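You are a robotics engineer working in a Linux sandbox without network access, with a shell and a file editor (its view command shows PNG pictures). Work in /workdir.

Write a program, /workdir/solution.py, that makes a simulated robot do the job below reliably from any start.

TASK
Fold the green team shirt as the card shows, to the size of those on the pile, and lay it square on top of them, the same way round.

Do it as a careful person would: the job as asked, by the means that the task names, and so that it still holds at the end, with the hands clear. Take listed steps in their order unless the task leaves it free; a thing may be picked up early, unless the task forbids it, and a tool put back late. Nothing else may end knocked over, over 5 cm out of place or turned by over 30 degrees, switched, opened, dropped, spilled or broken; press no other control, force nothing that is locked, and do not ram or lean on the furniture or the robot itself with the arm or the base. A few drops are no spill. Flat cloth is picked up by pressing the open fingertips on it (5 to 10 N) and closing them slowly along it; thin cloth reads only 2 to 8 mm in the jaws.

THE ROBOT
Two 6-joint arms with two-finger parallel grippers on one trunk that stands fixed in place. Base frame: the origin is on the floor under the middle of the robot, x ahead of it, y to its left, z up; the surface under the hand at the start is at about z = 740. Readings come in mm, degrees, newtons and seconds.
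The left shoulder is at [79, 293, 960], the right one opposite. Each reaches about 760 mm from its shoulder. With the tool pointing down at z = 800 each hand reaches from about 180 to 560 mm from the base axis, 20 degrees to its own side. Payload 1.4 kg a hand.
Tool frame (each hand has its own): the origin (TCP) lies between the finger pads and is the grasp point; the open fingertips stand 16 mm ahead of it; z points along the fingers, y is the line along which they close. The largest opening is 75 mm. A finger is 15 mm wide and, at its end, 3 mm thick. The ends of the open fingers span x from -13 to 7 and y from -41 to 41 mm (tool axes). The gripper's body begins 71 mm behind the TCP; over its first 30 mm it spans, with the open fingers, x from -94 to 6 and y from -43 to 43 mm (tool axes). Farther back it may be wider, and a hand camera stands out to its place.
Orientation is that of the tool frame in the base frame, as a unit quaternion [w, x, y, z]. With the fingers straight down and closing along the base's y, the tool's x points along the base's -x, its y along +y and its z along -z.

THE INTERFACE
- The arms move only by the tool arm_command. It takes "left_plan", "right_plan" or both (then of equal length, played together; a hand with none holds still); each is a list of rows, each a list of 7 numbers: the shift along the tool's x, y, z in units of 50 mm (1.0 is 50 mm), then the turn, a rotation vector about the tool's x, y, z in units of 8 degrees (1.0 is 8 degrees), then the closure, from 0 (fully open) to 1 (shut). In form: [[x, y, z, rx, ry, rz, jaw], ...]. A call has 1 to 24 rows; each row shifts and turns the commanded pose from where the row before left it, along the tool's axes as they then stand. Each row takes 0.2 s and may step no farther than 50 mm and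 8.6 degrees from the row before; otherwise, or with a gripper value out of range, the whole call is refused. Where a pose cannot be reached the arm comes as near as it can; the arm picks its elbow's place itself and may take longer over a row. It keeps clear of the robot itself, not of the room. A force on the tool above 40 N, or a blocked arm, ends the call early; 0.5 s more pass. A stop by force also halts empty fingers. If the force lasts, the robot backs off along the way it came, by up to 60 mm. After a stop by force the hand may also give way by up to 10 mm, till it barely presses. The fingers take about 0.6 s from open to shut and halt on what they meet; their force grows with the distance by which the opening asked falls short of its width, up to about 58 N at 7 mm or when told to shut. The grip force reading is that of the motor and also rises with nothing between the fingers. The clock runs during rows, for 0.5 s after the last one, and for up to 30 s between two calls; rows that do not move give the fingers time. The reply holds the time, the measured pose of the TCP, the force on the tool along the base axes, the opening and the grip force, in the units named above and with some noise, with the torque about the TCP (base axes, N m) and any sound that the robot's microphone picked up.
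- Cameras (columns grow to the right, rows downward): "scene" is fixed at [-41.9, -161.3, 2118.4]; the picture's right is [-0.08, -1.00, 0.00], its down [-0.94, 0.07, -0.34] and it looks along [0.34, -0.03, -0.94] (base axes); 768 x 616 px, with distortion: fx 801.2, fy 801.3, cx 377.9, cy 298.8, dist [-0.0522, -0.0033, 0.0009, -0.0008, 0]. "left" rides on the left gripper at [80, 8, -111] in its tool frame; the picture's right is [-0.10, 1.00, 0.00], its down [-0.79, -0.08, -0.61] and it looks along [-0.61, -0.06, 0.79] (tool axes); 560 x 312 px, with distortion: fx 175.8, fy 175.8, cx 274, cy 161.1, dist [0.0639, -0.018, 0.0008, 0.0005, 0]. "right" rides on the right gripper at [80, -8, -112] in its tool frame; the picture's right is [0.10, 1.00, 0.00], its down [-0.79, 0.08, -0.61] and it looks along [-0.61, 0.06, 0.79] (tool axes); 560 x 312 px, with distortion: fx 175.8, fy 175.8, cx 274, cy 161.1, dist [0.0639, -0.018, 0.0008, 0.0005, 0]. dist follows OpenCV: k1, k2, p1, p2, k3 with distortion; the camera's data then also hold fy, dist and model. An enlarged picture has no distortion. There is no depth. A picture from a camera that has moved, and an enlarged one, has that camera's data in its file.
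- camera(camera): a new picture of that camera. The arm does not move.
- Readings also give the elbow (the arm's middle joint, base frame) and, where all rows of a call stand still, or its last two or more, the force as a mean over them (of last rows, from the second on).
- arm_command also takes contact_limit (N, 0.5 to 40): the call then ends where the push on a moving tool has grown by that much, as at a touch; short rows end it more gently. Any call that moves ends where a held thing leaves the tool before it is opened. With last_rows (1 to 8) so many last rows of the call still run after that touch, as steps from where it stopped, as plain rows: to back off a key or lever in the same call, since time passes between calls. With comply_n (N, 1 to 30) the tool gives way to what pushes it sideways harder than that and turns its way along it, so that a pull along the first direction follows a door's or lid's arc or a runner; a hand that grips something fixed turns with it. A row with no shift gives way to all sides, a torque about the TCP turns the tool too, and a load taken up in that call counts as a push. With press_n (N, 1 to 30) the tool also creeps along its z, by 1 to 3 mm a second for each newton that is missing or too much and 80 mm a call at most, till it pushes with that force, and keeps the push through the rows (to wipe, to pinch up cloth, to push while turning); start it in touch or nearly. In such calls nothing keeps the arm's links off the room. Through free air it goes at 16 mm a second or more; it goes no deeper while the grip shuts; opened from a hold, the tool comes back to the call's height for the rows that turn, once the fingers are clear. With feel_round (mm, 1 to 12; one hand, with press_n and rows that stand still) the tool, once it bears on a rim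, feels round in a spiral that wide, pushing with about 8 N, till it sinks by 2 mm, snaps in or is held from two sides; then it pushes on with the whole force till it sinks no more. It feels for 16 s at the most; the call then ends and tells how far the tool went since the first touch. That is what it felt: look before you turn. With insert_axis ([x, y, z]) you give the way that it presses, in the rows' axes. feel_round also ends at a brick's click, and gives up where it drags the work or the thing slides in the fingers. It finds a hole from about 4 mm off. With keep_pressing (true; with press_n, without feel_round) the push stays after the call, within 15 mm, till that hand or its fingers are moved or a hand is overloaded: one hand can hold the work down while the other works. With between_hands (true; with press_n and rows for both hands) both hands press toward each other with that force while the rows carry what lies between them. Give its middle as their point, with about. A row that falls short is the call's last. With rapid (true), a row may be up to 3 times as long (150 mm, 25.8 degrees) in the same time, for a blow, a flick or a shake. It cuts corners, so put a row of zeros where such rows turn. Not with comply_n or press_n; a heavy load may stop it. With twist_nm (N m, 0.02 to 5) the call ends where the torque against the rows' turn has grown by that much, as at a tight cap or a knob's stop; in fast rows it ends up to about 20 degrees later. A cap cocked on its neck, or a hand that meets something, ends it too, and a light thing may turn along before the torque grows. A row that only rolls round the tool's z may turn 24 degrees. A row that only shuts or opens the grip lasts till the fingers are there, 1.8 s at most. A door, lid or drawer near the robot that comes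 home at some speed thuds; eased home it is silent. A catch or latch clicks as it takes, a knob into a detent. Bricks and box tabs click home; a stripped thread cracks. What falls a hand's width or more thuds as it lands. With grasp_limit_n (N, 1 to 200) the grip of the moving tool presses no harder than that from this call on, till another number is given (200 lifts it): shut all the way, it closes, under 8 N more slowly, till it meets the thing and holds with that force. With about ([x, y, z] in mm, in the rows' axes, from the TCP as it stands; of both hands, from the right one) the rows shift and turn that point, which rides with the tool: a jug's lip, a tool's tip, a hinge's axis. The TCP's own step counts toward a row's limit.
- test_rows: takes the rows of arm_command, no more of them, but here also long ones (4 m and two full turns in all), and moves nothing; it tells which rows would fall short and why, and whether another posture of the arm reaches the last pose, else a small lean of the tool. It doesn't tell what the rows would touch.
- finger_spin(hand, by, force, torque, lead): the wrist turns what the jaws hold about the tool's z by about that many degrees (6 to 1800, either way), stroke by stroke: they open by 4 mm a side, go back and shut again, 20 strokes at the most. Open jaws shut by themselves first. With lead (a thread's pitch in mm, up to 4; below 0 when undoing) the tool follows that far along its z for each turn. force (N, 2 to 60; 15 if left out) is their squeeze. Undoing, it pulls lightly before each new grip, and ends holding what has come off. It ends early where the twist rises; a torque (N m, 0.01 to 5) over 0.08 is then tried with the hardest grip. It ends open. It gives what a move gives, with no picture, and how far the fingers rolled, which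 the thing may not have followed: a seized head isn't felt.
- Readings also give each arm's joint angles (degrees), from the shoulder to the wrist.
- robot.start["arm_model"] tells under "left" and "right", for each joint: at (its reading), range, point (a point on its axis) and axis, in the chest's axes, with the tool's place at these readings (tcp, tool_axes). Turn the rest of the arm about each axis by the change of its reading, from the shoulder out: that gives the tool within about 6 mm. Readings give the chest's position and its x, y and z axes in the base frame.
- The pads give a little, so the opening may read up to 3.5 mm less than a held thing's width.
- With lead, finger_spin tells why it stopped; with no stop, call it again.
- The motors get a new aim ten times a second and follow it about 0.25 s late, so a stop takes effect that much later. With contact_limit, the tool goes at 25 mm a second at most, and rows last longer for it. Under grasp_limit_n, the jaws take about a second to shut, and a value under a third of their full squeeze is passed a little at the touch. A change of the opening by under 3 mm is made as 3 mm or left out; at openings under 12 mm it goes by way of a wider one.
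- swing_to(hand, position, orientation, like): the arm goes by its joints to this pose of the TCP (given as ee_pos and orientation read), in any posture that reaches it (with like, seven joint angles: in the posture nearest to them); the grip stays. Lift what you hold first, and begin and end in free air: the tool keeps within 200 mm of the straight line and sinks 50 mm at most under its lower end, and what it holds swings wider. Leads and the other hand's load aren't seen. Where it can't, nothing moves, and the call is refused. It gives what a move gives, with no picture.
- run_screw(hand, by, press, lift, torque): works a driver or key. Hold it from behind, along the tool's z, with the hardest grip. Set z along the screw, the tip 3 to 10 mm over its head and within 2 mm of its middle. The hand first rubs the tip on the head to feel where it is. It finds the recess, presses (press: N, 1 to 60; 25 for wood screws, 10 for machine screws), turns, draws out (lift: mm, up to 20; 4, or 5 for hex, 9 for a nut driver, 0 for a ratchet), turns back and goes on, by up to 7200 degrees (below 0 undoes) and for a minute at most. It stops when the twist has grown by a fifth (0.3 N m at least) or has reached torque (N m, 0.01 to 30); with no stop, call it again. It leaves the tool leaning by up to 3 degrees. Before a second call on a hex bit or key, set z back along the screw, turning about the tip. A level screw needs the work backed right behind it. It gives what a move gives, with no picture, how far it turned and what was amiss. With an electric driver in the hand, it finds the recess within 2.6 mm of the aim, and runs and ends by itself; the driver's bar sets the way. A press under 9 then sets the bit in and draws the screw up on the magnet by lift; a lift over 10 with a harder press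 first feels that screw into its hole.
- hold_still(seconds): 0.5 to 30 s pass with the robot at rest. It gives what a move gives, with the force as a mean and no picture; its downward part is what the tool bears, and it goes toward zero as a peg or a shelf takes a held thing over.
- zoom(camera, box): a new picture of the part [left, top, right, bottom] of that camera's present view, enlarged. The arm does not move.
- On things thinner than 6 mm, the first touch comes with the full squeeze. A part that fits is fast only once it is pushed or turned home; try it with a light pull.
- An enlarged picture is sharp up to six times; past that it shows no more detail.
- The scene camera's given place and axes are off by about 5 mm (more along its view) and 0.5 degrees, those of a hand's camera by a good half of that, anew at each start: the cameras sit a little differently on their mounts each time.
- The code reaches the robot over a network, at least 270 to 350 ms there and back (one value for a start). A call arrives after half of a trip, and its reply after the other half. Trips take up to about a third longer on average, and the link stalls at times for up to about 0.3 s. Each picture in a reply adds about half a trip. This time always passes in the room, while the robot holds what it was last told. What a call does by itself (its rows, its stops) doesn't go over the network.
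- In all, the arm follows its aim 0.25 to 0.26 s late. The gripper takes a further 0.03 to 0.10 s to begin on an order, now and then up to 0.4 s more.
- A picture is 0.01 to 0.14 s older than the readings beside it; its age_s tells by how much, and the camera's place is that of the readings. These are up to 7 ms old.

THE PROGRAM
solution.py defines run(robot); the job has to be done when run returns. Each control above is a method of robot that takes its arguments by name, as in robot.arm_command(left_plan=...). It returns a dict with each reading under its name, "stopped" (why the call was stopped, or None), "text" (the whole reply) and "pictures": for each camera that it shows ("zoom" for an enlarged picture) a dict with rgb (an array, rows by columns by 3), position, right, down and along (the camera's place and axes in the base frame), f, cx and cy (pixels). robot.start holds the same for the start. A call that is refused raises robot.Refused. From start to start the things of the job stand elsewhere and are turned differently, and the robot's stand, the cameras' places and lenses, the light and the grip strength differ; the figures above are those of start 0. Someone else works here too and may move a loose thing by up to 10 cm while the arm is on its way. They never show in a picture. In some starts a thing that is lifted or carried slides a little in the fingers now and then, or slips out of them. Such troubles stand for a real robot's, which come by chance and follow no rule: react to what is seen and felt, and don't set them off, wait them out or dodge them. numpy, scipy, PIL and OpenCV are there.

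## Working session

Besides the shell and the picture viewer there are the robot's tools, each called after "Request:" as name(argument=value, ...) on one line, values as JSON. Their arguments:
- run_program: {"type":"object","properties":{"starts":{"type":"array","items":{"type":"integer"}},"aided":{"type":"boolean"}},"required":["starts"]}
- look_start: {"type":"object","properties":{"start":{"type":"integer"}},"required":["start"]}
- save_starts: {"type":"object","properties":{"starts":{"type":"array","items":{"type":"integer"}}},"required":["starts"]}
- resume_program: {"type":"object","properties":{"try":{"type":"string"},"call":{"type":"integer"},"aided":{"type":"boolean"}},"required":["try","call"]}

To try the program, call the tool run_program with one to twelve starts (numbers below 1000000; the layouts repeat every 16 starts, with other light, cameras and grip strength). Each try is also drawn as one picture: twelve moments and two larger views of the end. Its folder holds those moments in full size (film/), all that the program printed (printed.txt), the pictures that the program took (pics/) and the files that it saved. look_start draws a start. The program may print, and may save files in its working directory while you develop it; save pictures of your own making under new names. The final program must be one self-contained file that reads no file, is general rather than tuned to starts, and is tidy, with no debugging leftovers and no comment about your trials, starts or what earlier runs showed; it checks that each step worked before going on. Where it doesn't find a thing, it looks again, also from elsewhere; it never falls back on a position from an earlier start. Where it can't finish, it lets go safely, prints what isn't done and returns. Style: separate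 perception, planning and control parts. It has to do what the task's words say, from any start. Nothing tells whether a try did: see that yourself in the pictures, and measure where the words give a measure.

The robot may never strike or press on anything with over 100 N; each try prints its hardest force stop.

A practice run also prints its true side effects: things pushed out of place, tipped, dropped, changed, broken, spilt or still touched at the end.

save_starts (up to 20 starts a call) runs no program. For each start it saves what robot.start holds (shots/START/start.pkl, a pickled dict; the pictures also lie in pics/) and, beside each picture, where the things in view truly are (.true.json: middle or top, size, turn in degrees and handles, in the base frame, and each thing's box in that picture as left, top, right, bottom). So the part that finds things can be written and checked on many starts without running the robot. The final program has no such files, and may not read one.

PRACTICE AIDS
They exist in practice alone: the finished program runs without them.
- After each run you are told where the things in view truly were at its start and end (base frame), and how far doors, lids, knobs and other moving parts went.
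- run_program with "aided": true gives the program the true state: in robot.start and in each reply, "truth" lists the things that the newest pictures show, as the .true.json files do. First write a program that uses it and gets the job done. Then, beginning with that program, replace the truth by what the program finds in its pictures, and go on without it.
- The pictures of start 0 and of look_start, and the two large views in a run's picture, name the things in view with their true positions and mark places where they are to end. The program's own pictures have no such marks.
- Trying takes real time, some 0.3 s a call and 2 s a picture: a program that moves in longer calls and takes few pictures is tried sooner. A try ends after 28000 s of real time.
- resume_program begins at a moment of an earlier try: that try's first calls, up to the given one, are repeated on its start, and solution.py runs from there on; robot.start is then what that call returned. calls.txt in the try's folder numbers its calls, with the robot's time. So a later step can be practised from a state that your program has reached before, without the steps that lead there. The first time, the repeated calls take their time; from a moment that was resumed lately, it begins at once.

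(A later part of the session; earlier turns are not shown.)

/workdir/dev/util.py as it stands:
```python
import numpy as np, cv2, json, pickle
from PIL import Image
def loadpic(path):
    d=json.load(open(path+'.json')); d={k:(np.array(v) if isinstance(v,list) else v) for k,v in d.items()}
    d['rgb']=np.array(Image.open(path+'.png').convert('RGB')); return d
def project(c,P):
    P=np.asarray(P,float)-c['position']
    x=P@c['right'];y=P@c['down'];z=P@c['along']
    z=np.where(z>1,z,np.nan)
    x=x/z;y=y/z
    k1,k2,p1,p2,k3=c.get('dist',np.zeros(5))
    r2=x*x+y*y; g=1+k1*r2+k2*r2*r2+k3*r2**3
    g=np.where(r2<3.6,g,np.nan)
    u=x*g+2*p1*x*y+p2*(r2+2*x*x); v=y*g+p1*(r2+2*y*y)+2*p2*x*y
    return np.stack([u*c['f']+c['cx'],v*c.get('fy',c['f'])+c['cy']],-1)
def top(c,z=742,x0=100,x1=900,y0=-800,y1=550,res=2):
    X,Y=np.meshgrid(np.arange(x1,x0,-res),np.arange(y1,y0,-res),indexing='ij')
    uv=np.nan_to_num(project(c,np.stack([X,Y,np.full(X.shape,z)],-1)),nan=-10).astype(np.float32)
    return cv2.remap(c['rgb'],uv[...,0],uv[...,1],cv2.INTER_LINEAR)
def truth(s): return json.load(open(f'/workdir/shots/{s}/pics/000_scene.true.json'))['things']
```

View /tmp/a.png

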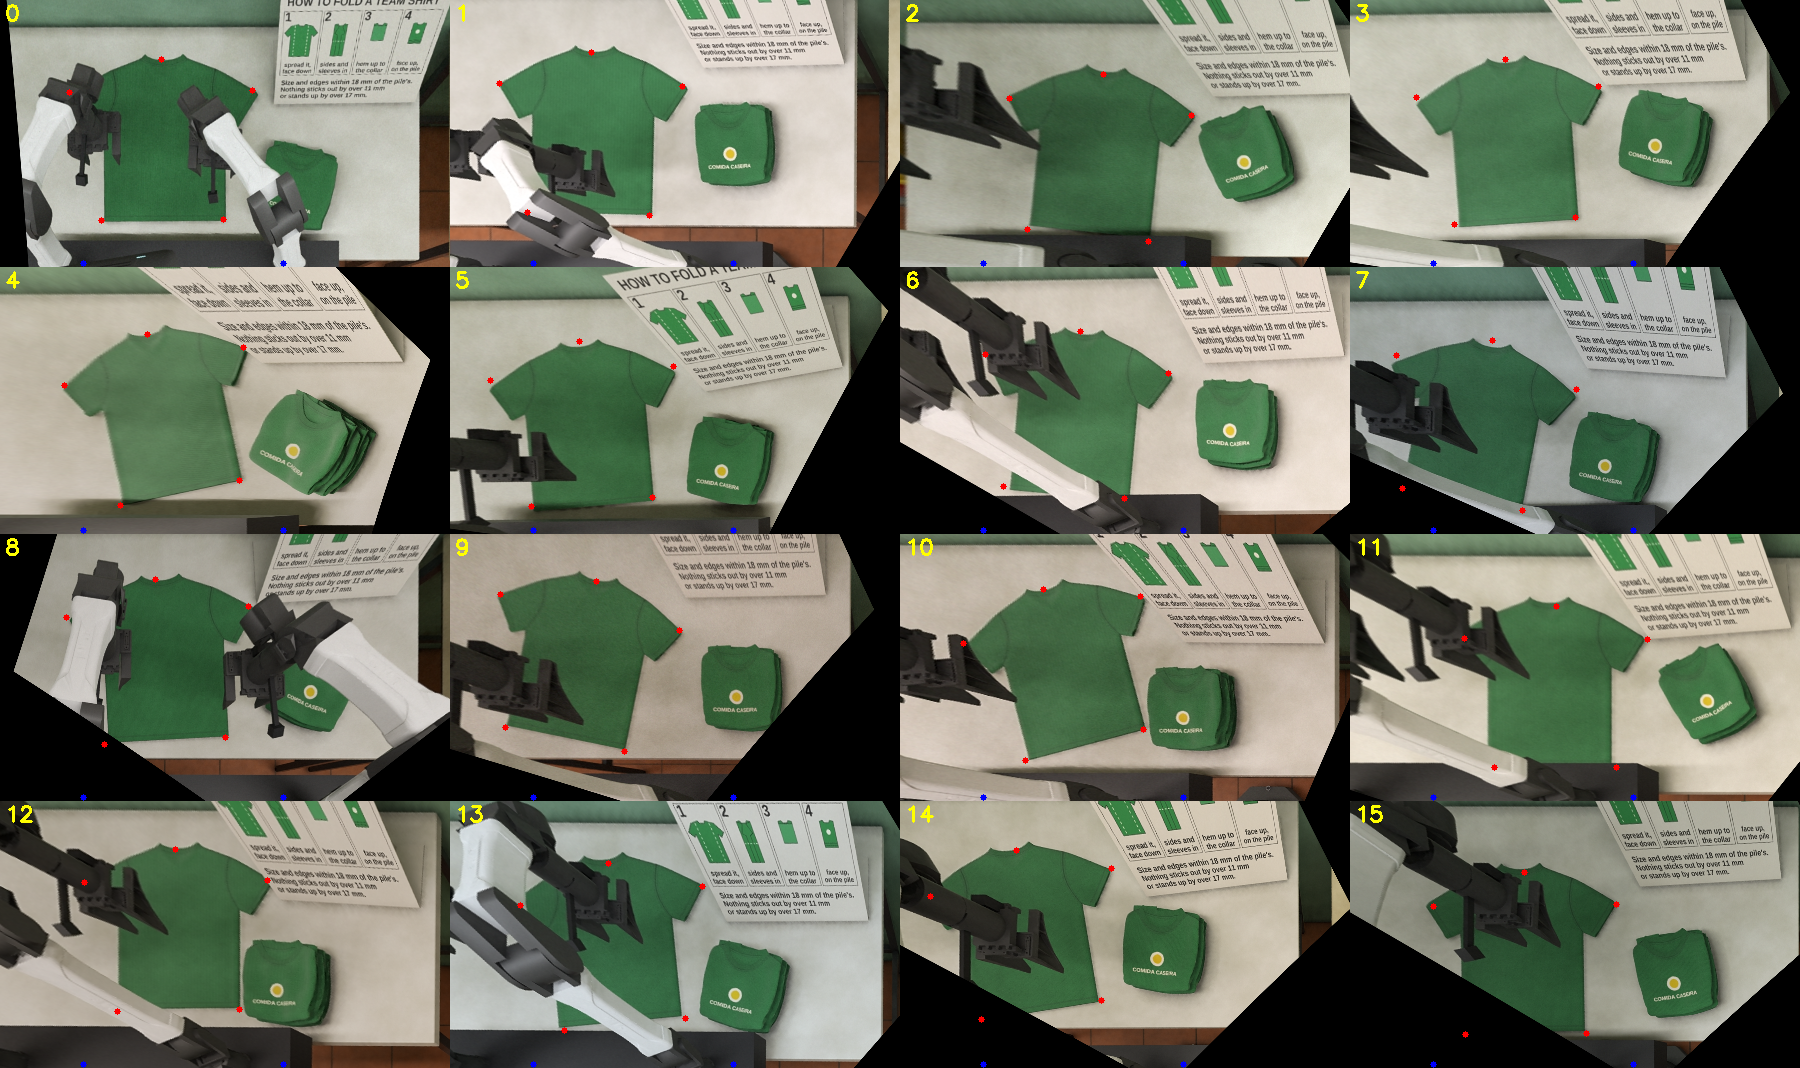

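```bash
cd /workdir/dev && python3 -c "
from util import *
ims=[]
for s in (3,9):
    c=loadpic(f'../shots/{s}/pics/000_scene')
    T=truth(s);o=np.array(T[0]['own_corners']); h=(o[0]+o[1])/2; n=np.array(T[0]['neck'])
    a=(n-h)[:2];a/=np.linalg.norm(a);b=np.array([-a[1],a[0]])
    U,V=np.meshgrid(np.arange(560,-40,-0.8),np.arange(340,-340,-0.8),indexing='ij')
    P=np.concatenate([h[:2]+U[...,None]*a+V[...,None]*b,np.full(U.shape+(1,),742)],-1)
    uv=np.nan_to_num(project(c,P),nan=-10).astype(np.float32)
    im=cv2.remap(c['rgb'],uv[...,0],uv[...,1],cv2.INTER_CUBIC)
    f=im.astype(float); g=(f[...,1]-(f[...,0]+f[...,2])/2)/(f.sum(-1)+10)
    m=(g>0.11).astype(np.uint8); m=cv2.morphologyEx(m,cv2.MORPH_OPEN,np.ones((5,5)))
    cs,_=cv2.findContours(m,cv2.RETR_EXTERNAL,cv2.CHAIN_APPROX_NONE); C=max(cs,key=cv2.contourArea)
    A=cv2.approxPolyDP(C,3,True)[:,0]
    print([(round(560-0.8*p[1]),round(340-0.8*p[0])) for p in A])
    print([(round((p[:2]-h[:2])@a),round((p[:2]-h[:2])@b)) for p in list(o)+[n]])
    cv2.polylines(im,[A],True,(255,0,0),1)
    ims.append(im)
Image.fromarray(np.hstack(ims)).save('/tmp/a.png')
import pickle
for s in range(16):
    st=pickle.load(open(f'../shots/{s}/start.pkl','rb')); m=st['arm_model']['right']
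    print(s, st['chest position'], m['point'][0], m['range'][4], st['left_ee_pos'], st['right_ee_pos'], st['pictures']['left']['f'], st['pictures']['left']['rgb'].shape, st['pictures']['scene']['rgb'].shape)
"
```

```text
[(378, -277), (441, -172), (471, -89), (490, -57), (478, -38), (470, -37), (474, -27), (473, 15), (485, 49), (484, 55), (473, 62), (469, 80), (446, 135), (372, 265), (366, 270), (358, 270), (286, 222), (278, 222), (272, 210), (284, 178), (274, 169), (-4, 165), (-7, 161), (-5, -186), (286, -184), (289, -188), (278, -210), (278, -222), (300, -239), (368, -278)]
[(0, -183), (0, 183), (387, 275), (388, -274), (484, 0)]
[(385, -276), (447, -176), (482, -86), (500, -59), (487, -35), (483, 7), (496, 58), (489, 61), (458, 146), (453, 147), (453, 158), (419, 218), (408, 232), (394, 263), (381, 275), (372, 275), (302, 229), (290, 226), (288, 214), (299, 186), (295, 178), (278, 174), (226, 175), (212, 151), (206, 153), (203, 162), (186, 159), (184, 165), (179, 161), (158, 162), (148, 159), (146, 135), (152, 119), (214, 125), (223, 119), (226, 101), (222, 89), (224, 80), (215, 69), (200, 62), (194, 62), (184, 54), (173, 52), (150, 37), (139, 34), (138, 27), (130, 24), (119, 10), (104, 1), (96, -12), (63, -46), (54, -43), (50, -31), (60, 64), (50, 65), (46, 59), (38, 70), (39, 170), (34, 174), (9, 176), (6, -179), (294, -181), (298, -186), (286, -214), (287, -221), (377, -278)]
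[(0, -183), (0, 183), (387, 274), (386, -274), (483, 0)]
0 [0.0, -0.0, 960.1] [60.0, -300.0, -40.9] [-88.0, 88.0] [349.7, 185.5, 952.2] [317.5, -99.0, 952.5] 175.8 (312, 560, 3) (616, 768, 3)
1 [0.1, -0.1, 960.1] [60.0, -300.0, -40.9] [-88.0, 88.0] [314.8, 231.2, 951.8] [270.7, -43.3, 951.8] 175.8 (312, 560, 3) (616, 768, 3)
2 [-0.1, 0.2, 960.2] [60.0, -300.0, -40.9] [-88.0, 88.0] [267.7, 53.6, 953.1] [315.6, -237.2, 986.5] 175.8 (312, 560, 3) (616, 768, 3)
3 [-0.1, -0.1, 959.8] [60.0, -300.0, -40.9] [-88.0, 88.0] [287.0, 162.1, 1027.7] [267.3, -60.6, 972.0] 175.8 (312, 560, 3) (616, 768, 3)
4 [-0.0, -0.1, 960.1] [60.0, -300.0, -40.9] [-88.0, 88.0] [288.9, 165.4, 988.1] [315.0, -106.2, 951.9] 175.8 (312, 560, 3) (616, 768, 3)
5 [-0.0, -0.1, 960.0] [60.0, -300.0, -40.9] [-88.0, 88.0] [297.6, 260.4, 952.2] [272.1, -15.0, 952.0] 175.8 (312, 560, 3) (616, 768, 3)
6 [-0.2, 0.0, 960.1] [60.0, -300.0, -40.9] [-88.0, 88.0] [327.5, 76.2, 952.2] [351.5, -174.9, 952.7] 175.8 (312, 560, 3) (616, 768, 3)
7 [0.0, 0.1, 960.1] [60.0, -300.0, -40.9] [-88.0, 88.0] [288.8, 269.2, 1018.7] [269.0, -47.4, 951.8] 175.8 (312, 560, 3) (616, 768, 3)
8 [-0.1, 0.1, 959.8] [60.0, -300.0, -40.9] [-88.0, 88.0] [363.7, 246.2, 952.0] [323.2, -87.0, 952.1] 175.8 (312, 560, 3) (616, 768, 3)
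9 [0.0, -0.1, 960.0] [60.0, -300.0, -40.9] [-88.0, 88.0] [336.7, 197.7, 951.7] [270.0, -44.7, 952.1] 175.8 (312, 560, 3) (616, 768, 3)
10 [-0.0, -0.0, 959.8] [60.0, -300.0, -40.9] [-88.0, 88.0] [319.0, 105.4, 952.6] [299.2, -149.9, 1000.4] 175.8 (312, 560, 3) (616, 768, 3)
11 [-0.0, -0.1, 959.9] [60.0, -300.0, -40.9] [-88.0, 88.0] [325.9, 72.0, 953.2] [330.1, -216.9, 952.3] 175.8 (312, 560, 3) (616, 768, 3)
12 [-0.0, -0.2, 960.0] [60.0, -300.0, -40.9] [-88.0, 88.0] [310.4, 111.7, 957.1] [358.6, -165.5, 952.1] 175.8 (312, 560, 3) (616, 768, 3)
13 [0.1, 0.0, 960.1] [60.0, -300.0, -40.9] [-88.0, 88.0] [300.1, 148.4, 1002.6] [355.2, -169.2, 952.4] 175.8 (312, 560, 3) (616, 768, 3)
14 [-0.0, 0.1, 960.1] [60.0, -300.0, -40.9] [-88.0, 88.0] [361.6, 299.6, 952.0] [325.3, -84.9, 952.3] 175.8 (312, 560, 3) (616, 768, 3)
15 [-0.1, 0.0, 960.1] [60.0, -300.0, -40.9] [-88.0, 88.0] [313.0, 115.4, 987.2] [371.5, -219.9, 951.4] 175.8 (312, 560, 3) (616, 768, 3)
```

View /tmp/a.png

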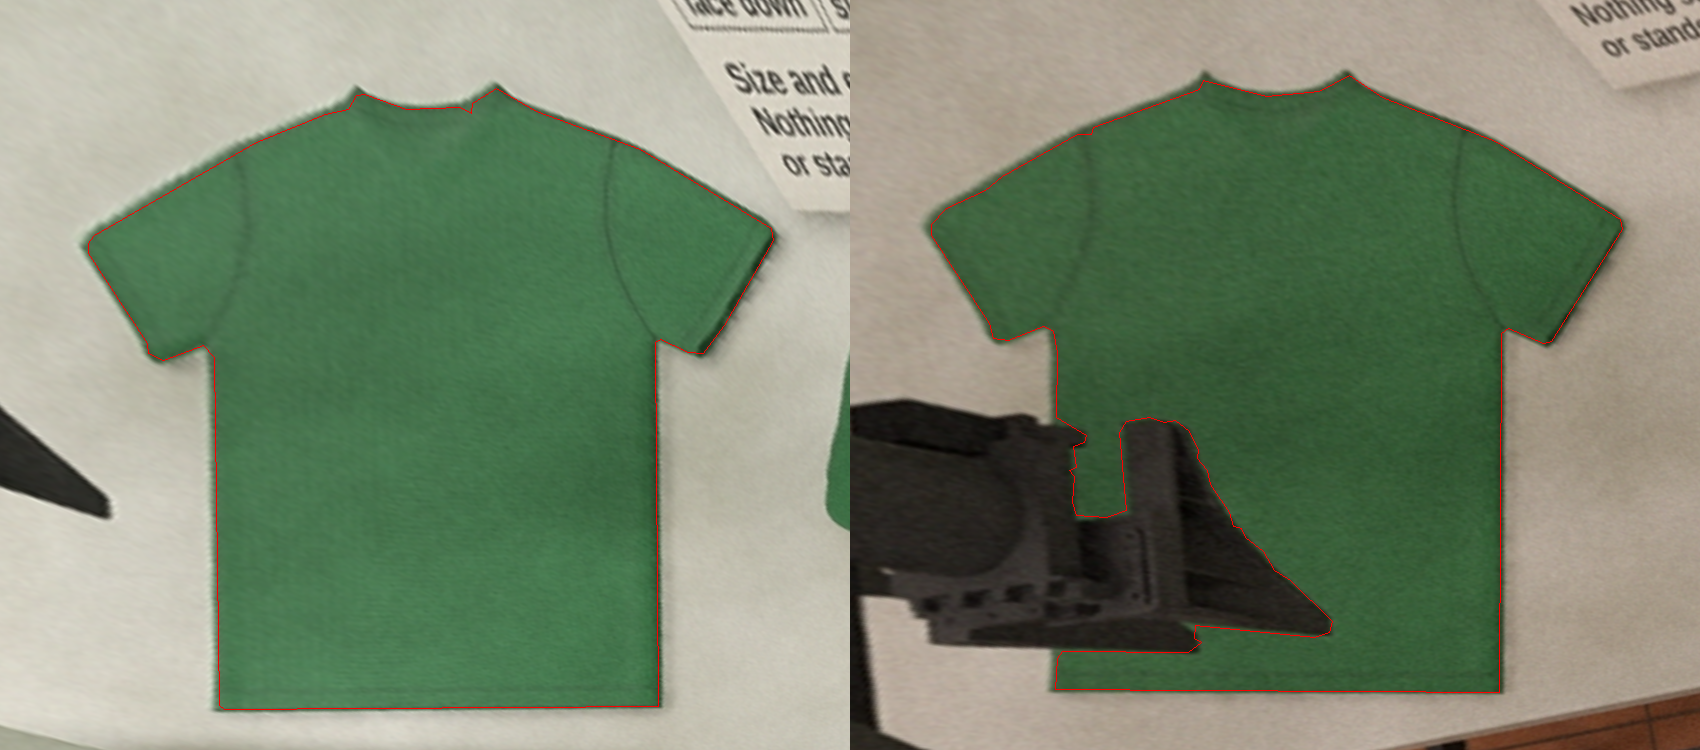

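```bash
cd /workdir/dev && cat > lib0.py <<'EOF'
import numpy as np, time, json, pickle
from scipy.spatial.transform import Rotation as Rot
TABLE=740.0
BASE={'left':np.array([60.,300.]),'right':np.array([60.,-300.])}
UP=np.array([0,0,1.])
def unit(v): v=np.asarray(v,float); return v/np.linalg.norm(v)
def quatR(q): return Rot.from_quat([q[1],q[2],q[3],q[0]]).as_matrix()
def toolR(yaw,lean=0.,roll=0.):
    """yaw 0: closing along base y. lean>0: fingers point away from the camera side. roll>0: fingers point to tool +y."""
    return (Rot.from_euler('z',yaw,degrees=True).as_matrix()@np.diag([-1.,1,-1])@Rot.from_euler('YX',[-lean,-roll],degrees=True).as_matrix())
def ik(hand,p,R):
    w5=p-44*R[:,0]-166.6*R[:,2]
    d=w5[:2]-BASE[hand]; a=np.arctan2(d[1],d[0])
    r=np.array([np.cos(a),np.sin(a),0]); t=np.array([-r[1],r[0],0])
    z=R[:,2]; pitch=np.arctan2(z@r,z[2])%(2*np.pi)
    link=np.sin(pitch)*r+np.cos(pitch)*UP
    q5=np.degrees(np.arcsin(np.clip(z@t,-1,1)))
    x0=np.cross(t,link); y0=np.cross(z,x0)
    q6=np.degrees(np.arctan2(R[:,0]@y0,R[:,0]@x0))
    w4=w5-74*link
    sh=np.array([*BASE[hand],960.])+20*r
    v=w4-sh; D=np.linalg.norm(v); Dc=np.clip(D,30,516.1)
    q2=np.arctan2(v@r,v[2])-np.arccos((264**2+Dc**2-252.2**2)/(2*264*Dc))
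    q3=np.pi-np.arccos((264**2+252.2**2-Dc**2)/(2*264*252.2))+np.radians(13.76)
    el=sh+264*(np.sin(q2)*r+np.cos(q2)*UP)
    q=np.degrees([a,q2,q3,pitch-q2-q3]).tolist()+[q5,q6]
    return np.array(q),D,np.array([sh,el,w4,w5])
def slack(hand,p,R):
    q,D,_=ik(hand,p,R)
    return min((516-D)/2,88-abs(q[3]),88-abs(q[4]),118-abs(q[5]),175-q[2],118-q[1])
def tip_offset(R,jaw_mm=0):
    return 16*R[:,2]+(-3+10*np.clip(-R[2,0]*6,-1,1))*R[:,0]
def slerp(A,B,s): return A@Rot.from_rotvec(s*Rot.from_matrix(A.T@B).as_rotvec()).as_matrix()
class Arms:
    def __init__(s,robot,state=None):
        s.robot=robot; s.r=robot.start
        s.cmd=state or {h:(np.array(s.r[h+'_ee_pos']),quatR(s.r[h+'_orientation']),0.) for h in BASE}
        s.n=0; s.t0=time.time()
    def play(s,paths,**kw):
        n=max(len(v) for v in paths.values())
        paths={h:list(v)+[v[-1]]*(n-len(v)) for h,v in paths.items()}
        rows={h:[] for h in paths}; prev={h:s.cmd[h] for h in paths}
        for i in range(n):
            k=1
            for h in paths:
                p,R,j=paths[h][i]; p0,R0,j0=prev[h]
                k=max(k,int(np.ceil(np.linalg.norm(p-p0)/48)),int(np.ceil(np.degrees(Rot.from_matrix(R0.T@R).magnitude())/8.3)))
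            for h in paths:
                p,R,j=paths[h][i]; p0,R0,j0=prev[h]; pa,Ra=p0,R0
                for m in range(1,k+1):
                    pb=p0+(p-p0)*m/k; Rb=slerp(R0,R,m/k)
                    rows[h].append([*(Ra.T@(pb-pa)/50),*(np.degrees(Rot.from_matrix(Ra.T@Rb).as_rotvec())/8),float(np.clip(j0+(j-j0)*m/k,0,1))])
                    pa,Ra=pb,Rb
                prev[h]=(p,R,j)
        n=len(next(iter(rows.values()))); calls=-(-n//24); size=-(-n//calls)
        for i in range(0,n,size):
            s.r=s.robot.arm_command(**{h+'_plan':[[float(x) for x in r] for r in rows[h][i:i+size]] for h in rows},**kw)
            s.n+=1
            if s.r['stopped'] or 'short' in s.r['text']: print('   STOP',s.r['stopped'],[l for l in s.r['text'].split('\n') if 'short' in l])
        s.cmd.update(prev)
        s.log(paths.keys())
    def log(s,hands):
        for h in hands:
            p,R,j=s.cmd[h]; r=s.r
            print(f"  c{s.n} t={r['time']} rt={time.time()-s.t0:.0f} {h} cmd={np.round(p,0)} err={np.round(r[h+'_ee_pos']-p,1)} rot={np.round(np.degrees(Rot.from_matrix(quatR(r[h+'_orientation'])@R.T).as_rotvec()),1)} F={r[h+'_ft_force']} op={r[h+'_opening']} g={r[h+'_finger_force']}")
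    def pic(s,*cams):
        for c in cams:
            r=s.robot.camera(camera=c); s.n+=1
        s.truth=r.get('truth')
        if s.truth:
            t=s.truth[0]; print(f'  c{s.n} pic',cams,t['own_corners'],t['neck'],t['top_z'])
        return r
    def mark(s,name):
        print('MARK',name,s.n,json.dumps({h:[np.round(v[0],2).tolist(),np.round(Rot.from_matrix(v[1]).as_rotvec(),5).tolist(),v[2]] for h,v in s.cmd.items()}))
def at(tip,R,j): return (np.asarray(tip,float)-tip_offset(R),R,j)
def line(a,b,n):
    return [(a[0]+(b[0]-a[0])*i/n,slerp(a[1],b[1],i/n),a[2]+(b[2]-a[2])*i/n) for i in range(1,n+1)]
def jaw(mm): return 1-mm/75
EOF
python3 -c "
from lib0 import *
for s in (0,1,2):
  st=pickle.load(open(f'../shots/{s}/start.pkl','rb'))
  for h in BASE:
    q,D,P=ik(h,np.array(st[h+'_ee_pos']),quatR(st[h+'_orientation'])); print(np.round(q,1),st[h+'_joint angles'],np.round(P[1]),st[h+'_elbow'])
print(np.round(toolR(0,30),2)); print(np.round(toolR(0,0,30),2))
for hand,pts in (('left',[(580,250),(620,300),(580,-35),(620,20),(680,100)]),('right',[(245,180),(260,235),(260,330),(620,90),(660,130)])):
  for P in pts:
    print(hand,P,[(l,round(slack(hand,*at([*P,740],toolR(0,l),0)[:2]))) for l in (0,10,20,30,40,50)])
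"
```

```text
[-19.1  17.8  90.2  71.9   0.3 -19.1] [19.1, 17.8, 0.0, 90.3, 71.8, 90.2, 19.0] [ 155.  267. 1211.] [155.0, 267.1, 1211.0]
[33.4 19.8 87.4 72.5  0.6 33.2] [33.4, 19.8, 0.0, 87.5, 72.4, 89.3, 33.2] [ 151. -240. 1208.] [150.9, -240.1, 1208.0]
[-12.8   9.2 101.3  71.   -0.3 -12.8] [12.8, 9.3, 0.0, 101.3, 71.0, 89.6, 12.7] [ 121.  286. 1221.] [121.2, 285.9, 1221.0]
[45.3 19.6 87.8 72.3 -0.2 45.2] [45.3, 19.6, 0.0, 87.9, 72.2, 90.1, 45.2] [ 136. -223. 1209.] [136.1, -223.2, 1208.9]
[-44.2  17.3  90.6  71.5  -0.4 -44. ] [44.2, 17.3, 0.0, 90.7, 71.4, 89.6, 44.0] [ 131.  231. 1212.] [130.1, 231.0, 1211.8]
[11.7  7.1 95.4 77.2  0.3 11.7] [11.6, 7.1, 0.0, 95.5, 77.1, 89.6, 11.6] [ 112. -289. 1222.] [112.0, -289.0, 1222.1]
[[-0.87  0.    0.5 ]
 [ 0.    1.    0.  ]
 [-0.5   0.   -0.87]]
[[-1.    0.    0.  ]
 [ 0.    0.87  0.5 ]
 [ 0.    0.5  -0.87]]
left (580, 250) [(0, -14), (10, 3), (20, 26), (30, 48), (40, 69), (50, 61)]
left (620, 300) [(0, -33), (10, -16), (20, 7), (30, 30), (40, 51), (50, 67)]
left (580, -35) [(0, -59), (10, -44), (20, -25), (30, -6), (40, 11), (50, 27)]
left (620, 20) [(0, -64), (10, -48), (20, -28), (30, -8), (40, 11), (50, 28)]
left (680, 100) [(0, -78), (10, -61), (20, -39), (30, -18), (40, 2), (50, 20)]
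right (245, 180) [(0, 2), (10, 9), (20, 17), (30, 23), (40, 28), (50, 32)]
right (260, 235) [(0, -26), (10, -19), (20, -12), (30, -5), (40, 0), (50, 4)]
right (260, 330) [(0, -70), (10, -64), (20, -57), (30, -52), (40, -47), (50, -44)]
right (620, 90) [(0, -91), (10, -76), (20, -57), (30, -39), (40, -22), (50, -6)]
right (660, 130) [(0, -118), (10, -104), (20, -85), (30, -67), (40, -50), (50, -34)]
```

```bash
cd /workdir/dev && cat >> lib0.py <<'EOF'
BODY=np.array([[-94,43,-71],[-94,-43,-71],[6,43,-71],[6,-43,-71],[95,22,-100],[95,-22,-100],[70,20,-92],[70,-20,-92]],float)
def clearance(p,R): return (BODY@R.T+p)[:,2].min()
def choose(hand,tip,yaw0,roll0=0.,rolls=(0,),yaws=range(-45,46,5),floor=TABLE,lean0=0.,need=8):
    best=None
    for dy in yaws:
        for lean in range(-20,51,5):
            for roll in rolls:
                R=toolR(yaw0+dy,lean,roll); p=np.asarray(tip,float)-tip_offset(R)
                c=(dy/15)**2+((lean-lean0)/25)**2+((roll-roll0)/20)**2
                if best and c>best[0]: continue
                c+=max(0,need-slack(hand,p,R))*5+max(0,floor+10-clearance(p,R))*5
                if best is None or c<best[0]: best=(c,(yaw0+dy,lean,roll))
    return best[1],best[0]
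class Frame:
    def __init__(s,t):
        o=np.array(t['own_corners'])[:,:2]; s.o=(o[0]+o[1])/2; s.a=unit(np.array(t['neck'][:2])-s.o); s.b=np.array([-s.a[1],s.a[0]])
        s.yaw=np.degrees(np.arctan2(s.a[1],s.a[0]))
    def P(s,u,v,z=0.): return np.array([*(s.o+u*s.a+v*s.b),TABLE+z])
EOF
cat > e1.py <<'EOF'
def fold(A,F,side,grips,op=45,press=10,f=108,pics=True,roll_end=25,hk=0.8):
    """grips: hand -> (u, v of the inner finger, yaw offset)"""
    pl={}
    for h,(u,v,dy) in grips.items():
        o0,c0=choose(h,F.P(u,side*(v+op/2),0),F.yaw+side*dy)
        o1,c1=choose(h,F.P(u,side*(2*f-v),10),o0[0] if dy==0 else F.yaw-side*0,roll0=side*roll_end,rolls=range(-40,41,10))
        print(h,'pick',o0,round(c0,1),'place',o1,round(c1,1))
        pl[h]=(u,v,toolR(*o0),toolR(*o1))
    def out(h): return side*pl[h][2][:,1]
    def pin(h,z,o):
        u,v,R0,R1=pl[h]; return at(F.P(u,side*v,z)+out(h)*o/2,R0,jaw(o))
    P={}
    for h in pl:
        hi=pin(h,120,op); c=A.cmd[h]
        P[h]=line(c,hi,10)+line(hi,pin(h,20,op),4)
    A.play(P)
    if pics: A.pic(*pl)
    A.play({h:line(pin(h,20,op),pin(h,-press,op),4)+[pin(h,-press,op)]*2+line(pin(h,-press,op),pin(h,-press,0),8)+[pin(h,-press,0)]*2 for h in pl})
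    if pics: A.pic('scene',*pl)
    def arc(h,s):
        u,v,R0,R1=pl[h]; d=v-f; a=np.pi*s
        return at(F.P(u,side*(f+d*np.cos(a)),8+4*s+hk*d*np.sin(a)),slerp(R0,R1,s),1.)
    N=20
    A.play({h:[arc(h,i/N) for i in range(0,N//2+1)] for h in pl})
    if pics: A.pic('scene',*pl)
    A.play({h:[arc(h,i/N) for i in range(N//2+1,N+1)] for h in pl})
    if pics: A.pic('scene',*pl)
    P={}
    for h in pl:
        e=arc(h,1); o=(e[0],e[1],jaw(40)); w=(e[0]+F.P(0,-side*25,25)-F.P(0,0,0),e[1],o[2]); up=(e[0]+[-40,0,150],e[1],o[2])
        P[h]=line(e,o,3)+[o]+line(o,w,3)+line(w,up,4)
    A.play(P)
    if pics: A.pic('scene',*pl)
def home(A,hands=('left','right')):
    A.play({h:line(A.cmd[h],(np.array([330,230 if h=='left' else -200,1000.]),toolR(0,10),0.),8) for h in hands})
def run(robot):
    A=Arms(robot); F=Frame(robot.start['truth'][0])
    if F.o[1]>50:
        fold(A,F,1,{'left':(345,232,-20)})
        fold(A,F,1,{'left':(25,158,0)})
    elif F.o[1]>0:
        fold(A,F,1,{'left':(345,232,-20),'right':(25,158,0)})
    else:
        fold(A,F,-1,{'right':(345,232,-20),'left':(25,158,0)},op=35,press=7)
    home(A); A.pic('scene','left','right'); A.mark('end')
EOF
cat > mock.py <<'EOF'
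import sys,pickle,json,runpy,numpy as np
class M:
    def __init__(s,k):
        s.start=pickle.load(open(f'/workdir/shots/{k}/start.pkl','rb')); s.start['truth']=json.load(open(f'/workdir/shots/{k}/pics/000_scene.true.json'))['things']; s.rows=0
    def arm_command(s,**k):
        for h in ('left_plan','right_plan'):
            if h in k:
                assert 1<=len(k[h])<=24
                for r in k[h]: assert np.linalg.norm(r[:3])<=1 and np.linalg.norm(r[3:6])<=1.07 and 0<=r[6]<=1
        return s.start
    def camera(s,**k): return s.start
    def zoom(s,**k): return s.start
for k in sys.argv[1:]:
    print('start',k); runpy.run_path('/workdir/solution.py')['run'](M(k))
EOF
cat lib0.py e1.py > ../solution.py; time python3 mock.py 3 15 2 | grep -v '^  c'
```

```text
start 3
left pick (np.float64(-16.744698706283135), 10, 0) 0.2 place (np.float64(-6.744698706283135), 30, 10) 2.4
left pick (np.float64(3.2553012937168657), 0, 0) 0.0 place (np.float64(3.2553012937168657), 0, 20) 0.1
MARK end 32 {"left": [[330.0, 230.0, 1000.0], [0.0, 2.96706, -0.0], 0.0], "right": [[330.0, -200.0, 1000.0], [-0.0, 2.96706, 0.0], 0.0]}
start 15
left pick (np.float64(-19.46730665518792), 5, 0) 0.0 place (np.float64(-4.46730665518792), 30, 10) 2.1
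right pick (np.float64(0.5326933448120801), 20, 0) 0.6 place (np.float64(0.5326933448120801), 0, 20) 0.1
MARK end 23 {"left": [[330.0, 230.0, 1000.0], [-0.0, 2.96706, 0.0], 0.0], "right": [[330.0, -200.0, 1000.0], [-0.0, 2.96706, -0.0], 0.0]}
start 2
right pick (np.float64(14.542822050085661), 0, 0) 0.0 place (np.float64(-5.457177949914338), 30, -10) 2.0
left pick (np.float64(-0.457177949914338), 5, 0) 0.2 place (np.float64(-0.457177949914338), 0, -30) 0.1
MARK end 23 {"left": [[330.0, 230.0, 1000.0], [-0.0, 2.96706, 0.0], 0.0], "right": [[330.0, -200.0, 1000.0], [-0.0, 2.96706, 0.0], 0.0]}
real	0m1.722s
user	0m1.352s
sys	0m0.093s
```

```bash
cd /workdir/dev && sed -i "s/o0\[0\] if dy==0 else F.yaw-side\*0/2*F.yaw-o0[0]/; s/'left':(345,232,-20),'right'/'left':(345,234,0),'right'/; s/(345,232,-20)/(345,234,20)/g" e1.py && cat lib0.py e1.py > ../solution.py; python3 mock.py 3 15 2 | grep -v '^  c'
```

```text
start 3
left pick (np.float64(23.255301293716865), 10, 0) 0.2 place (np.float64(-21.744698706283135), 30, 20) 1.6
left pick (np.float64(3.2553012937168657), 0, 0) 0.0 place (np.float64(3.2553012937168657), 0, 20) 0.1
MARK end 32 {"left": [[330.0, 230.0, 1000.0], [0.0, 2.96706, -0.0], 0.0], "right": [[330.0, -200.0, 1000.0], [-0.0, 2.96706, 0.0], 0.0]}
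start 15
left pick (np.float64(0.5326933448120801), 5, 0) 0.0 place (np.float64(-4.46730665518792), 30, 10) 2.1
right pick (np.float64(0.5326933448120801), 20, 0) 0.6 place (np.float64(0.5326933448120801), 0, 20) 0.1
MARK end 23 {"left": [[330.0, 230.0, 1000.0], [0.0, 2.96706, -0.0], 0.0], "right": [[330.0, -200.0, 1000.0], [-0.0, 2.96706, -0.0], 0.0]}
start 2
right pick (np.float64(-25.45717794991434), 0, 0) 0.0 place (np.float64(19.54282205008566), 25, -20) 1.2
left pick (np.float64(-0.457177949914338), 5, 0) 0.2 place (np.float64(-10.457177949914339), 0, -30) 0.1
MARK end 23 {"left": [[330.0, 230.0, 1000.0], [-0.0, 2.96706, 0.0], 0.0], "right": [[330.0, -200.0, 1000.0], [-0.0, 2.96706, -0.0], 0.0]}
```

Request:
run_program(starts=[3,15,2], aided=true)

```text
start 3: the program ran to its end; ended at 50 s after 32 calls; force stops 0; side effects: none; picture: runs/003_start3/film.png
truly, at the start (base frame, mm): green team shirt middle [498.0, 71.0, 742.0], its own corners (two of the hem, then the upper outer ends) [[249.0, -127.0, 742.0], [228.0, 238.0, 743.0], [609.0, 352.0, 743.0], [641.0, -196.0, 743.0]], the middle of its top edge [722.0, 83.0, 742.0], 100% lying open; folded team shirt middle [461.0, -420.0, 792.0], turned -102.0 degrees
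truly, at the end (base frame, mm): green team shirt middle [498.0, 44.0, 744.0], its own corners (two of the hem, then the upper outer ends) [[248.0, -119.0, 742.0], [256.0, 123.0, 756.0], [589.0, 42.0, 772.0], [641.0, -191.0, 742.0]], the middle of its top edge [720.0, 89.0, 742.0], 81% lying open; folded team shirt middle [461.0, -420.0, 792.0], turned -102.0 degrees; folded team shirt middle [462.0, -435.0, 771.0], turned -101.0 degrees; folded team shirt middle [468.0, -429.0, 750.0], turned -104.0 degrees
 1.2 -0.1] F=[0.5, 0.1, -1.7] op=39.6 g=0.0
  c14 pic ('scene', 'left') [[252.0, -124.0, 742.0], [265.0, 228.0, 751.0], [591.0, 43.0, 772.0], [642.0, -191.0, 742.0]] [720.0, 89.0, 742.0] 772.0
left pick (np.float64(3.2553012937168657), 0, 0) 0.0 place (np.float64(3.2553012937168657), 0, 20) 0.1
  c15 t=30.4 rt=162 left cmd=[250. 237. 776.] err=[0.4 1.3 2.1] rot=[0.2 0.  0.2] F=[-3.5, -0.1, 3.2] op=45.7 g=0.1
  c16 pic ('left',) [[252.0, -124.0, 742.0], [265.0, 228.0, 751.0], [591.0, 43.0, 772.0], [642.0, -191.0, 742.0]] [720.0, 89.0, 742.0] 772.0
   STOP None ["left hand out of reach, approached as far as the arm can: row 4 (row 4: the arm would meet the robot's body; short by 8.0 mm and 0.0 degrees)"]
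  c17 t=32.7 rt=169 left cmd=[251. 214. 746.] err=[-0.5 23.6 10.7] rot=[0.3 0.  0.2] F=[-0.8, -0.4, 5.4] op=45.7 g=0.5
  c19 pic ('scene', 'left') [[252.0, -124.0, 742.0], [263.0, 225.0, 750.0], [591.0, 43.0, 772.0], [642.0, -191.0, 742.0]] [720.0, 89.0, 742.0] 772.0
  c20 t=36.8 rt=202 left cmd=[254. 162. 806.] err=[-2.5 23.2  8.2] rot=[-0.6 -0.1  0.2] F=[0.6, 0.7, -1.0] op=0.7 g=51.8
  c22 pic ('scene', 'left') [[248.0, -119.0, 742.0], [261.0, 177.0, 804.0], [589.0, 42.0, 772.0], [641.0, -191.0, 742.0]] [720.0, 89.0, 742.0] 804.0
  c23 t=40.7 rt=228 left cmd=[257. 109. 767.] err=[-3.1 24.7  9.8] rot=[-0.4  0.1 -0.1] F=[0.4, 0.2, 0.9] op=0.7 g=52.4
  c25 pic ('scene', 'left') [[248.0, -119.0, 742.0], [261.0, 126.0, 763.0], [589.0, 42.0, 772.0], [641.0, -191.0, 742.0]] [720.0, 89.0, 742.0] 773.0
   STOP None ['left hand out of reach, approached as far as the arm can: row 6 (row 6: the arm would meet the other arm; short by 5.0 mm and 0.0 degrees)']
  c26 t=44.5 rt=247 left cmd=[217. 109. 917.] err=[  38.8   12.1 -129.2] rot=[ 0.1 -0.1  0.2] F=[-0.4, 3.0, -1.8] op=39.6 g=0.0
  c28 pic ('scene', 'left') [[248.0, -119.0, 742.0], [256.0, 123.0, 756.0], [589.0, 42.0, 772.0], [641.0, -191.0, 742.0]] [720.0, 89.0, 742.0] 772.0
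  c29 t=48.1 rt=253 left cmd=[ 330.  230. 1000.] err=[  36.7   10.1 -131.4] rot=[0.5 0.4 0.6] F=[0.1, -0.5, -1.2] op=74.9 g=0.0
  c29 t=48.1 rt=253 right cmd=[ 330. -200. 1000.] err=[ 0.   0.1 -1.2] rot=[-0.1  0.5 -0.2] F=[-0.3, 0.9, 0.2] op=74.9 g=0.1
  c32 pic ('scene', 'left', 'right') [[248.0, -119.0, 742.0], [256.0, 123.0, 756.0], [589.0, 42.0, 772.0], [641.0, -191.0, 742.0]] [720.0, 89.0, 742.0] 772.0
MARK end 32 {"left": [[330.0, 230.0, 1000.0], [0.0, 2.96706, -0.0], 0.0], "right": [[330.0, -200.0, 1000.0], [-0.0, 2.96706, 0.0], 0.0]}

start 15: the program ran to its end; ended at 26 s after 23 calls; force stops 0; side effects: none; picture: runs/003_start15/film.png
truly, at the start (base frame, mm): green team shirt middle [461.0, 25.0, 742.0], its own corners (two of the hem, then the upper outer ends) [[203.0, -160.0, 742.0], [199.0, 205.0, 743.0], [585.0, 301.0, 743.0], [591.0, -248.0, 743.0]], the middle of its top edge [685.0, 27.0, 742.0], 100% lying open; folded team shirt middle [361.0, -452.0, 792.0], turned -79.0 degrees; folded team shirt middle [367.0, -453.0, 771.0], turned -78.0 degrees; folded team shirt middle [372.0, -446.0, 750.0], turned -81.0 degrees
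truly, at the end (base frame, mm): green team shirt middle [461.0, 25.0, 742.0], its own corners (two of the hem, then the upper outer ends) [[203.0, -160.0, 742.0], [199.0, 205.0, 743.0], [585.0, 301.0, 743.0], [591.0, -248.0, 743.0]], the middle of its top edge [685.0, 27.0, 742.0], 100% lying open
. 181. 747.] err=[ 17.5 -58.8 108.7] rot=[-0.4  3.  -0.4] F=[0.4, 3.4, 0.8] op=0.0 g=42.1
  c7 pic ('scene', 'left', 'right') [[203.0, -160.0, 742.0], [199.0, 205.0, 743.0], [585.0, 301.0, 743.0], [591.0, -248.0, 743.0]] [685.0, 27.0, 742.0] 747.0
   STOP None ['left hand out of reach, approached as far as the arm can: row 8 (row 8: the arm would meet the other arm; short by 17.0 mm and 1.0 degrees)']
  c8 t=12.0 rt=18 left cmd=[547. 132. 868.] err=[10.7 50.4 94.5] rot=[-4.  -2.2  0.2] F=[-8.9, 2.1, -5.2] op=0.0 g=41.0
  c8 t=12.0 rt=18 right cmd=[229. 128. 807.] err=[ 20.7 -35.1 105.3] rot=[-3.3 -0.4 -0.7] F=[3.8, 9.0, 1.5] op=0.0 g=41.6
  c11 pic ('scene', 'left', 'right') [[203.0, -160.0, 742.0], [199.0, 205.0, 743.0], [585.0, 301.0, 743.0], [591.0, -248.0, 743.0]] [685.0, 27.0, 742.0] 747.0
  c12 t=16.4 rt=25 left cmd=[544.   5. 769.] err=[-29.4  53.   96.5] rot=[-2.   5.3  0.2] F=[0.4, -0.4, 0.3] op=0.0 g=41.7
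  c12 t=16.4 rt=25 right cmd=[223.  75. 767.] err=[ 19.6 -37.2 109.6] rot=[-3.  -0.4 -0.5] F=[3.6, 4.4, -0.2] op=0.0 g=41.6
  c15 pic ('scene', 'left', 'right') [[203.0, -160.0, 742.0], [199.0, 205.0, 743.0], [585.0, 301.0, 743.0], [591.0, -248.0, 743.0]] [685.0, 27.0, 742.0] 747.0
   STOP None ['left hand out of reach, approached as far as the arm can: row 11 (row 11: joint 4 at its end (1 is at the shoulder); short by 12.0 mm and 0.0 degrees)']
  c16 t=21.3 rt=34 left cmd=[504.   5. 919.] err=[ 2.7 40.8 92.3] rot=[-5.5  0.   0.1] F=[-4.8, 4.4, -5.3] op=39.9 g=0.0
  c16 t=21.3 rt=34 right cmd=[183.  75. 917.] err=[ 20.5 -32.  109.4] rot=[-2.6 -0.2 -0.2] F=[-2.3, -3.0, -3.9] op=39.9 g=0.1
  c19 pic ('scene', 'left', 'right') [[203.0, -160.0, 742.0], [199.0, 205.0, 743.0], [585.0, 301.0, 743.0], [591.0, -248.0, 743.0]] [685.0, 27.0, 742.0] 747.0
   STOP None ['right hand out of reach, approached as far as the arm can: row 4 (row 4: joint 4 at its end (1 is at the shoulder); short by 11.0 mm and 1.0 degrees)']
  c20 t=24.5 rt=39 left cmd=[ 330.  230. 1000.] err=[ 73.1 -54.7  49.8] rot=[ 3.  -4.5 -0.2] F=[6.4, -3.2, 4.5] op=58.0 g=0.0
  c20 t=24.5 rt=39 right cmd=[ 330. -200. 1000.] err=[-55.7 120.2  66.2] rot=[8.6 4.6 0.5] F=[1.1, 1.7, -1.3] op=58.0 g=0.1
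  c23 pic ('scene', 'left', 'right') [[203.0, -160.0, 742.0], [199.0, 205.0, 743.0], [585.0, 301.0, 743.0], [591.0, -248.0, 743.0]] [685.0, 27.0, 742.0] 747.0
MARK end 23 {"left": [[330.0, 230.0, 1000.0], [0.0, 2.96706, -0.0], 0.0], "right": [[330.0, -200.0, 1000.0], [-0.0, 2.96706, -0.0], 0.0]}

start 2: the program ran to its end; ended at 26 s after 23 calls; force stops 0; side effects: none; picture: runs/003_start2/film.png
truly, at the start (base frame, mm): green team shirt middle [453.0, -38.0, 742.0], its own corners (two of the hem, then the upper outer ends) [[177.0, -195.0, 742.0], [212.0, 169.0, 743.0], [606.0, 223.0, 743.0], [553.0, -323.0, 743.0]], the middle of its top edge [676.0, -59.0, 742.0], 100% lying open; folded team shirt middle [411.0, -517.0, 792.0], turned -69.0 degrees; folded team shirt middle [417.0, -522.0, 771.0], turned -68.0 degrees; folded team shirt middle [420.0, -512.0, 750.0], turned -70.0 degrees
truly, at the end (base frame, mm): green team shirt middle [453.0, -38.0, 742.0], its own corners (two of the hem, then the upper outer ends) [[177.0, -195.0, 742.0], [212.0, 169.0, 743.0], [606.0, 223.0, 743.0], [553.0, -323.0, 743.0]], the middle of its top edge [676.0, -59.0, 742.0], 100% lying open; folded team shirt middle [411.0, -517.0, 792.0], turned -69.0 degrees; folded team shirt middle [417.0, -522.0, 771.0], turned -68.0 degrees; folded team shirt middle [420.0, -512.0, 750.0], turned -70.0 degrees
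0, 743.0]] [676.0, -59.0, 742.0] 747.0
   STOP None ['right hand out of reach, approached as far as the arm can: row 9 (row 9: joint 4 at its end (1 is at the shoulder); short by 20.0 mm and 2.0 degrees)']
  c8 t=12.4 rt=18 right cmd=[ 531. -152.  868.] err=[-14.7 -54.6  91.2] rot=[ 3.9  3.  -4.8] F=[8.6, 0.7, 2.0] op=0.0 g=42.9
  c8 t=12.4 rt=18 left cmd=[ 208. -119.  805.] err=[  5.5  11.  101.9] rot=[ 3.4 -0.2  1.4] F=[1.4, -4.1, 0.9] op=0.0 g=42.7
  c11 pic ('scene', 'right', 'left') [[177.0, -195.0, 742.0], [212.0, 169.0, 743.0], [606.0, 223.0, 743.0], [553.0, -323.0, 743.0]] [676.0, -59.0, 742.0] 747.0
   STOP None ['right hand out of reach, approached as far as the arm can: row 3 (row 3: joint 4 at its end (1 is at the shoulder); short by 21.0 mm and 2.0 degrees)']
  c12 t=15.6 rt=25 right cmd=[538. -23. 769.] err=[ -17.4 -147.3  185. ] rot=[ 12.2  13.  -20.5] F=[-8.7, -2.6, -2.1] op=0.0 g=42.7
  c12 t=15.6 rt=25 left cmd=[212. -65. 766.] err=[  2.8 -19.5 136.7] rot=[13.8 -3.2  5. ] F=[0.5, -3.0, 0.4] op=0.0 g=42.4
  c15 pic ('scene', 'right', 'left') [[177.0, -195.0, 742.0], [212.0, 169.0, 743.0], [606.0, 223.0, 743.0], [553.0, -323.0, 743.0]] [676.0, -59.0, 742.0] 747.0
   STOP None ['right hand out of reach, approached as far as the arm can: row 5 (row 5: joint 4 at its end (1 is at the shoulder); short by 10.0 mm and 0.0 degrees)']
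  c16 t=19.7 rt=32 right cmd=[498. -23. 919.] err=[  23.9 -145.2   40.6] rot=[ 12.2  12.  -20.1] F=[-4.5, -2.0, -1.0] op=40.0 g=0.1
  c16 t=19.7 rt=32 left cmd=[172. -65. 916.] err=[ 42.5 -13.4  -4.5] rot=[13.7 -3.   4.9] F=[1.4, -1.7, -1.0] op=40.0 g=0.1
  c19 pic ('scene', 'right', 'left') [[177.0, -195.0, 742.0], [212.0, 169.0, 743.0], [606.0, 223.0, 743.0], [553.0, -323.0, 743.0]] [676.0, -59.0, 742.0] 747.0
   STOP None ['left hand out of reach, approached as far as the arm can: row 7 (row 7: joint 4 at its end (1 is at the shoulder); short by 11.0 mm and 1.0 degrees)']
  c20 t=23.8 rt=39 left cmd=[ 330.  230. 1000.] err=[ -6.5 -72.7  45.1] rot=[ 8.4 -1.3  3.1] F=[0.9, -0.7, 0.4] op=70.3 g=0.1
  c20 t=23.8 rt=39 right cmd=[ 330. -200. 1000.] err=[ 10.4 -78.8  33.9] rot=[  9.8  10.2 -18.8] F=[7.1, 1.3, 3.2] op=71.0 g=0.0
  c23 pic ('scene', 'left', 'right') [[177.0, -195.0, 742.0], [212.0, 169.0, 743.0], [606.0, 223.0, 743.0], [553.0, -323.0, 743.0]] [676.0, -59.0, 742.0] 747.0
MARK end 23 {"left": [[330.0, 230.0, 1000.0], [-0.0, 2.96706, 0.0], 0.0], "right": [[330.0, -200.0, 1000.0], [-0.0, 2.96706, -0.0], 0.0]}
```

```bash
cd /workdir/runs; ls -lt --time-style=full-iso */printed.txt */solution.py */film.png
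```

```text
-rw-r--r-- 1 agent agent    3744 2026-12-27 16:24:14.862077219 +0000 003_start3/printed.txt
-rw-r--r-- 1 agent agent    3410 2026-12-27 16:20:41.110069406 +0000 003_start15/printed.txt
-rw-r--r-- 1 agent agent    3782 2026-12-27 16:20:41.106069406 +0000 003_start2/printed.txt
-rw-r--r-- 1 agent agent    7412 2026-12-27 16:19:57.012852011 +0000 003_start2/solution.py
-rw-r--r-- 1 agent agent    7412 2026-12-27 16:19:56.206973299 +0000 003_start3/solution.py
-rw-r--r-- 1 agent agent    7412 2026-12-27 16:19:56.042502329 +0000 003_start15/solution.py
-rw-r--r-- 1 agent agent    9112 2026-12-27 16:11:33.066049376 +0000 002_start1/printed.txt
-rw-r--r-- 1 agent agent    1566 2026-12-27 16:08:46.407896822 +0000 002_start1/solution.py
-rw-r--r-- 1 agent agent  949496 1970-01-01 00:00:00.000000000 +0000 002_start1/film.png
-rw-r--r-- 1 agent agent  982702 1970-01-01 00:00:00.000000000 +0000 003_start15/film.png
-rw-r--r-- 1 agent agent  965367 1970-01-01 00:00:00.000000000 +0000 003_start2/film.png
-rw-r--r-- 1 agent agent 1216201 1970-01-01 00:00:00.000000000 +0000 003_start3/film.png
```

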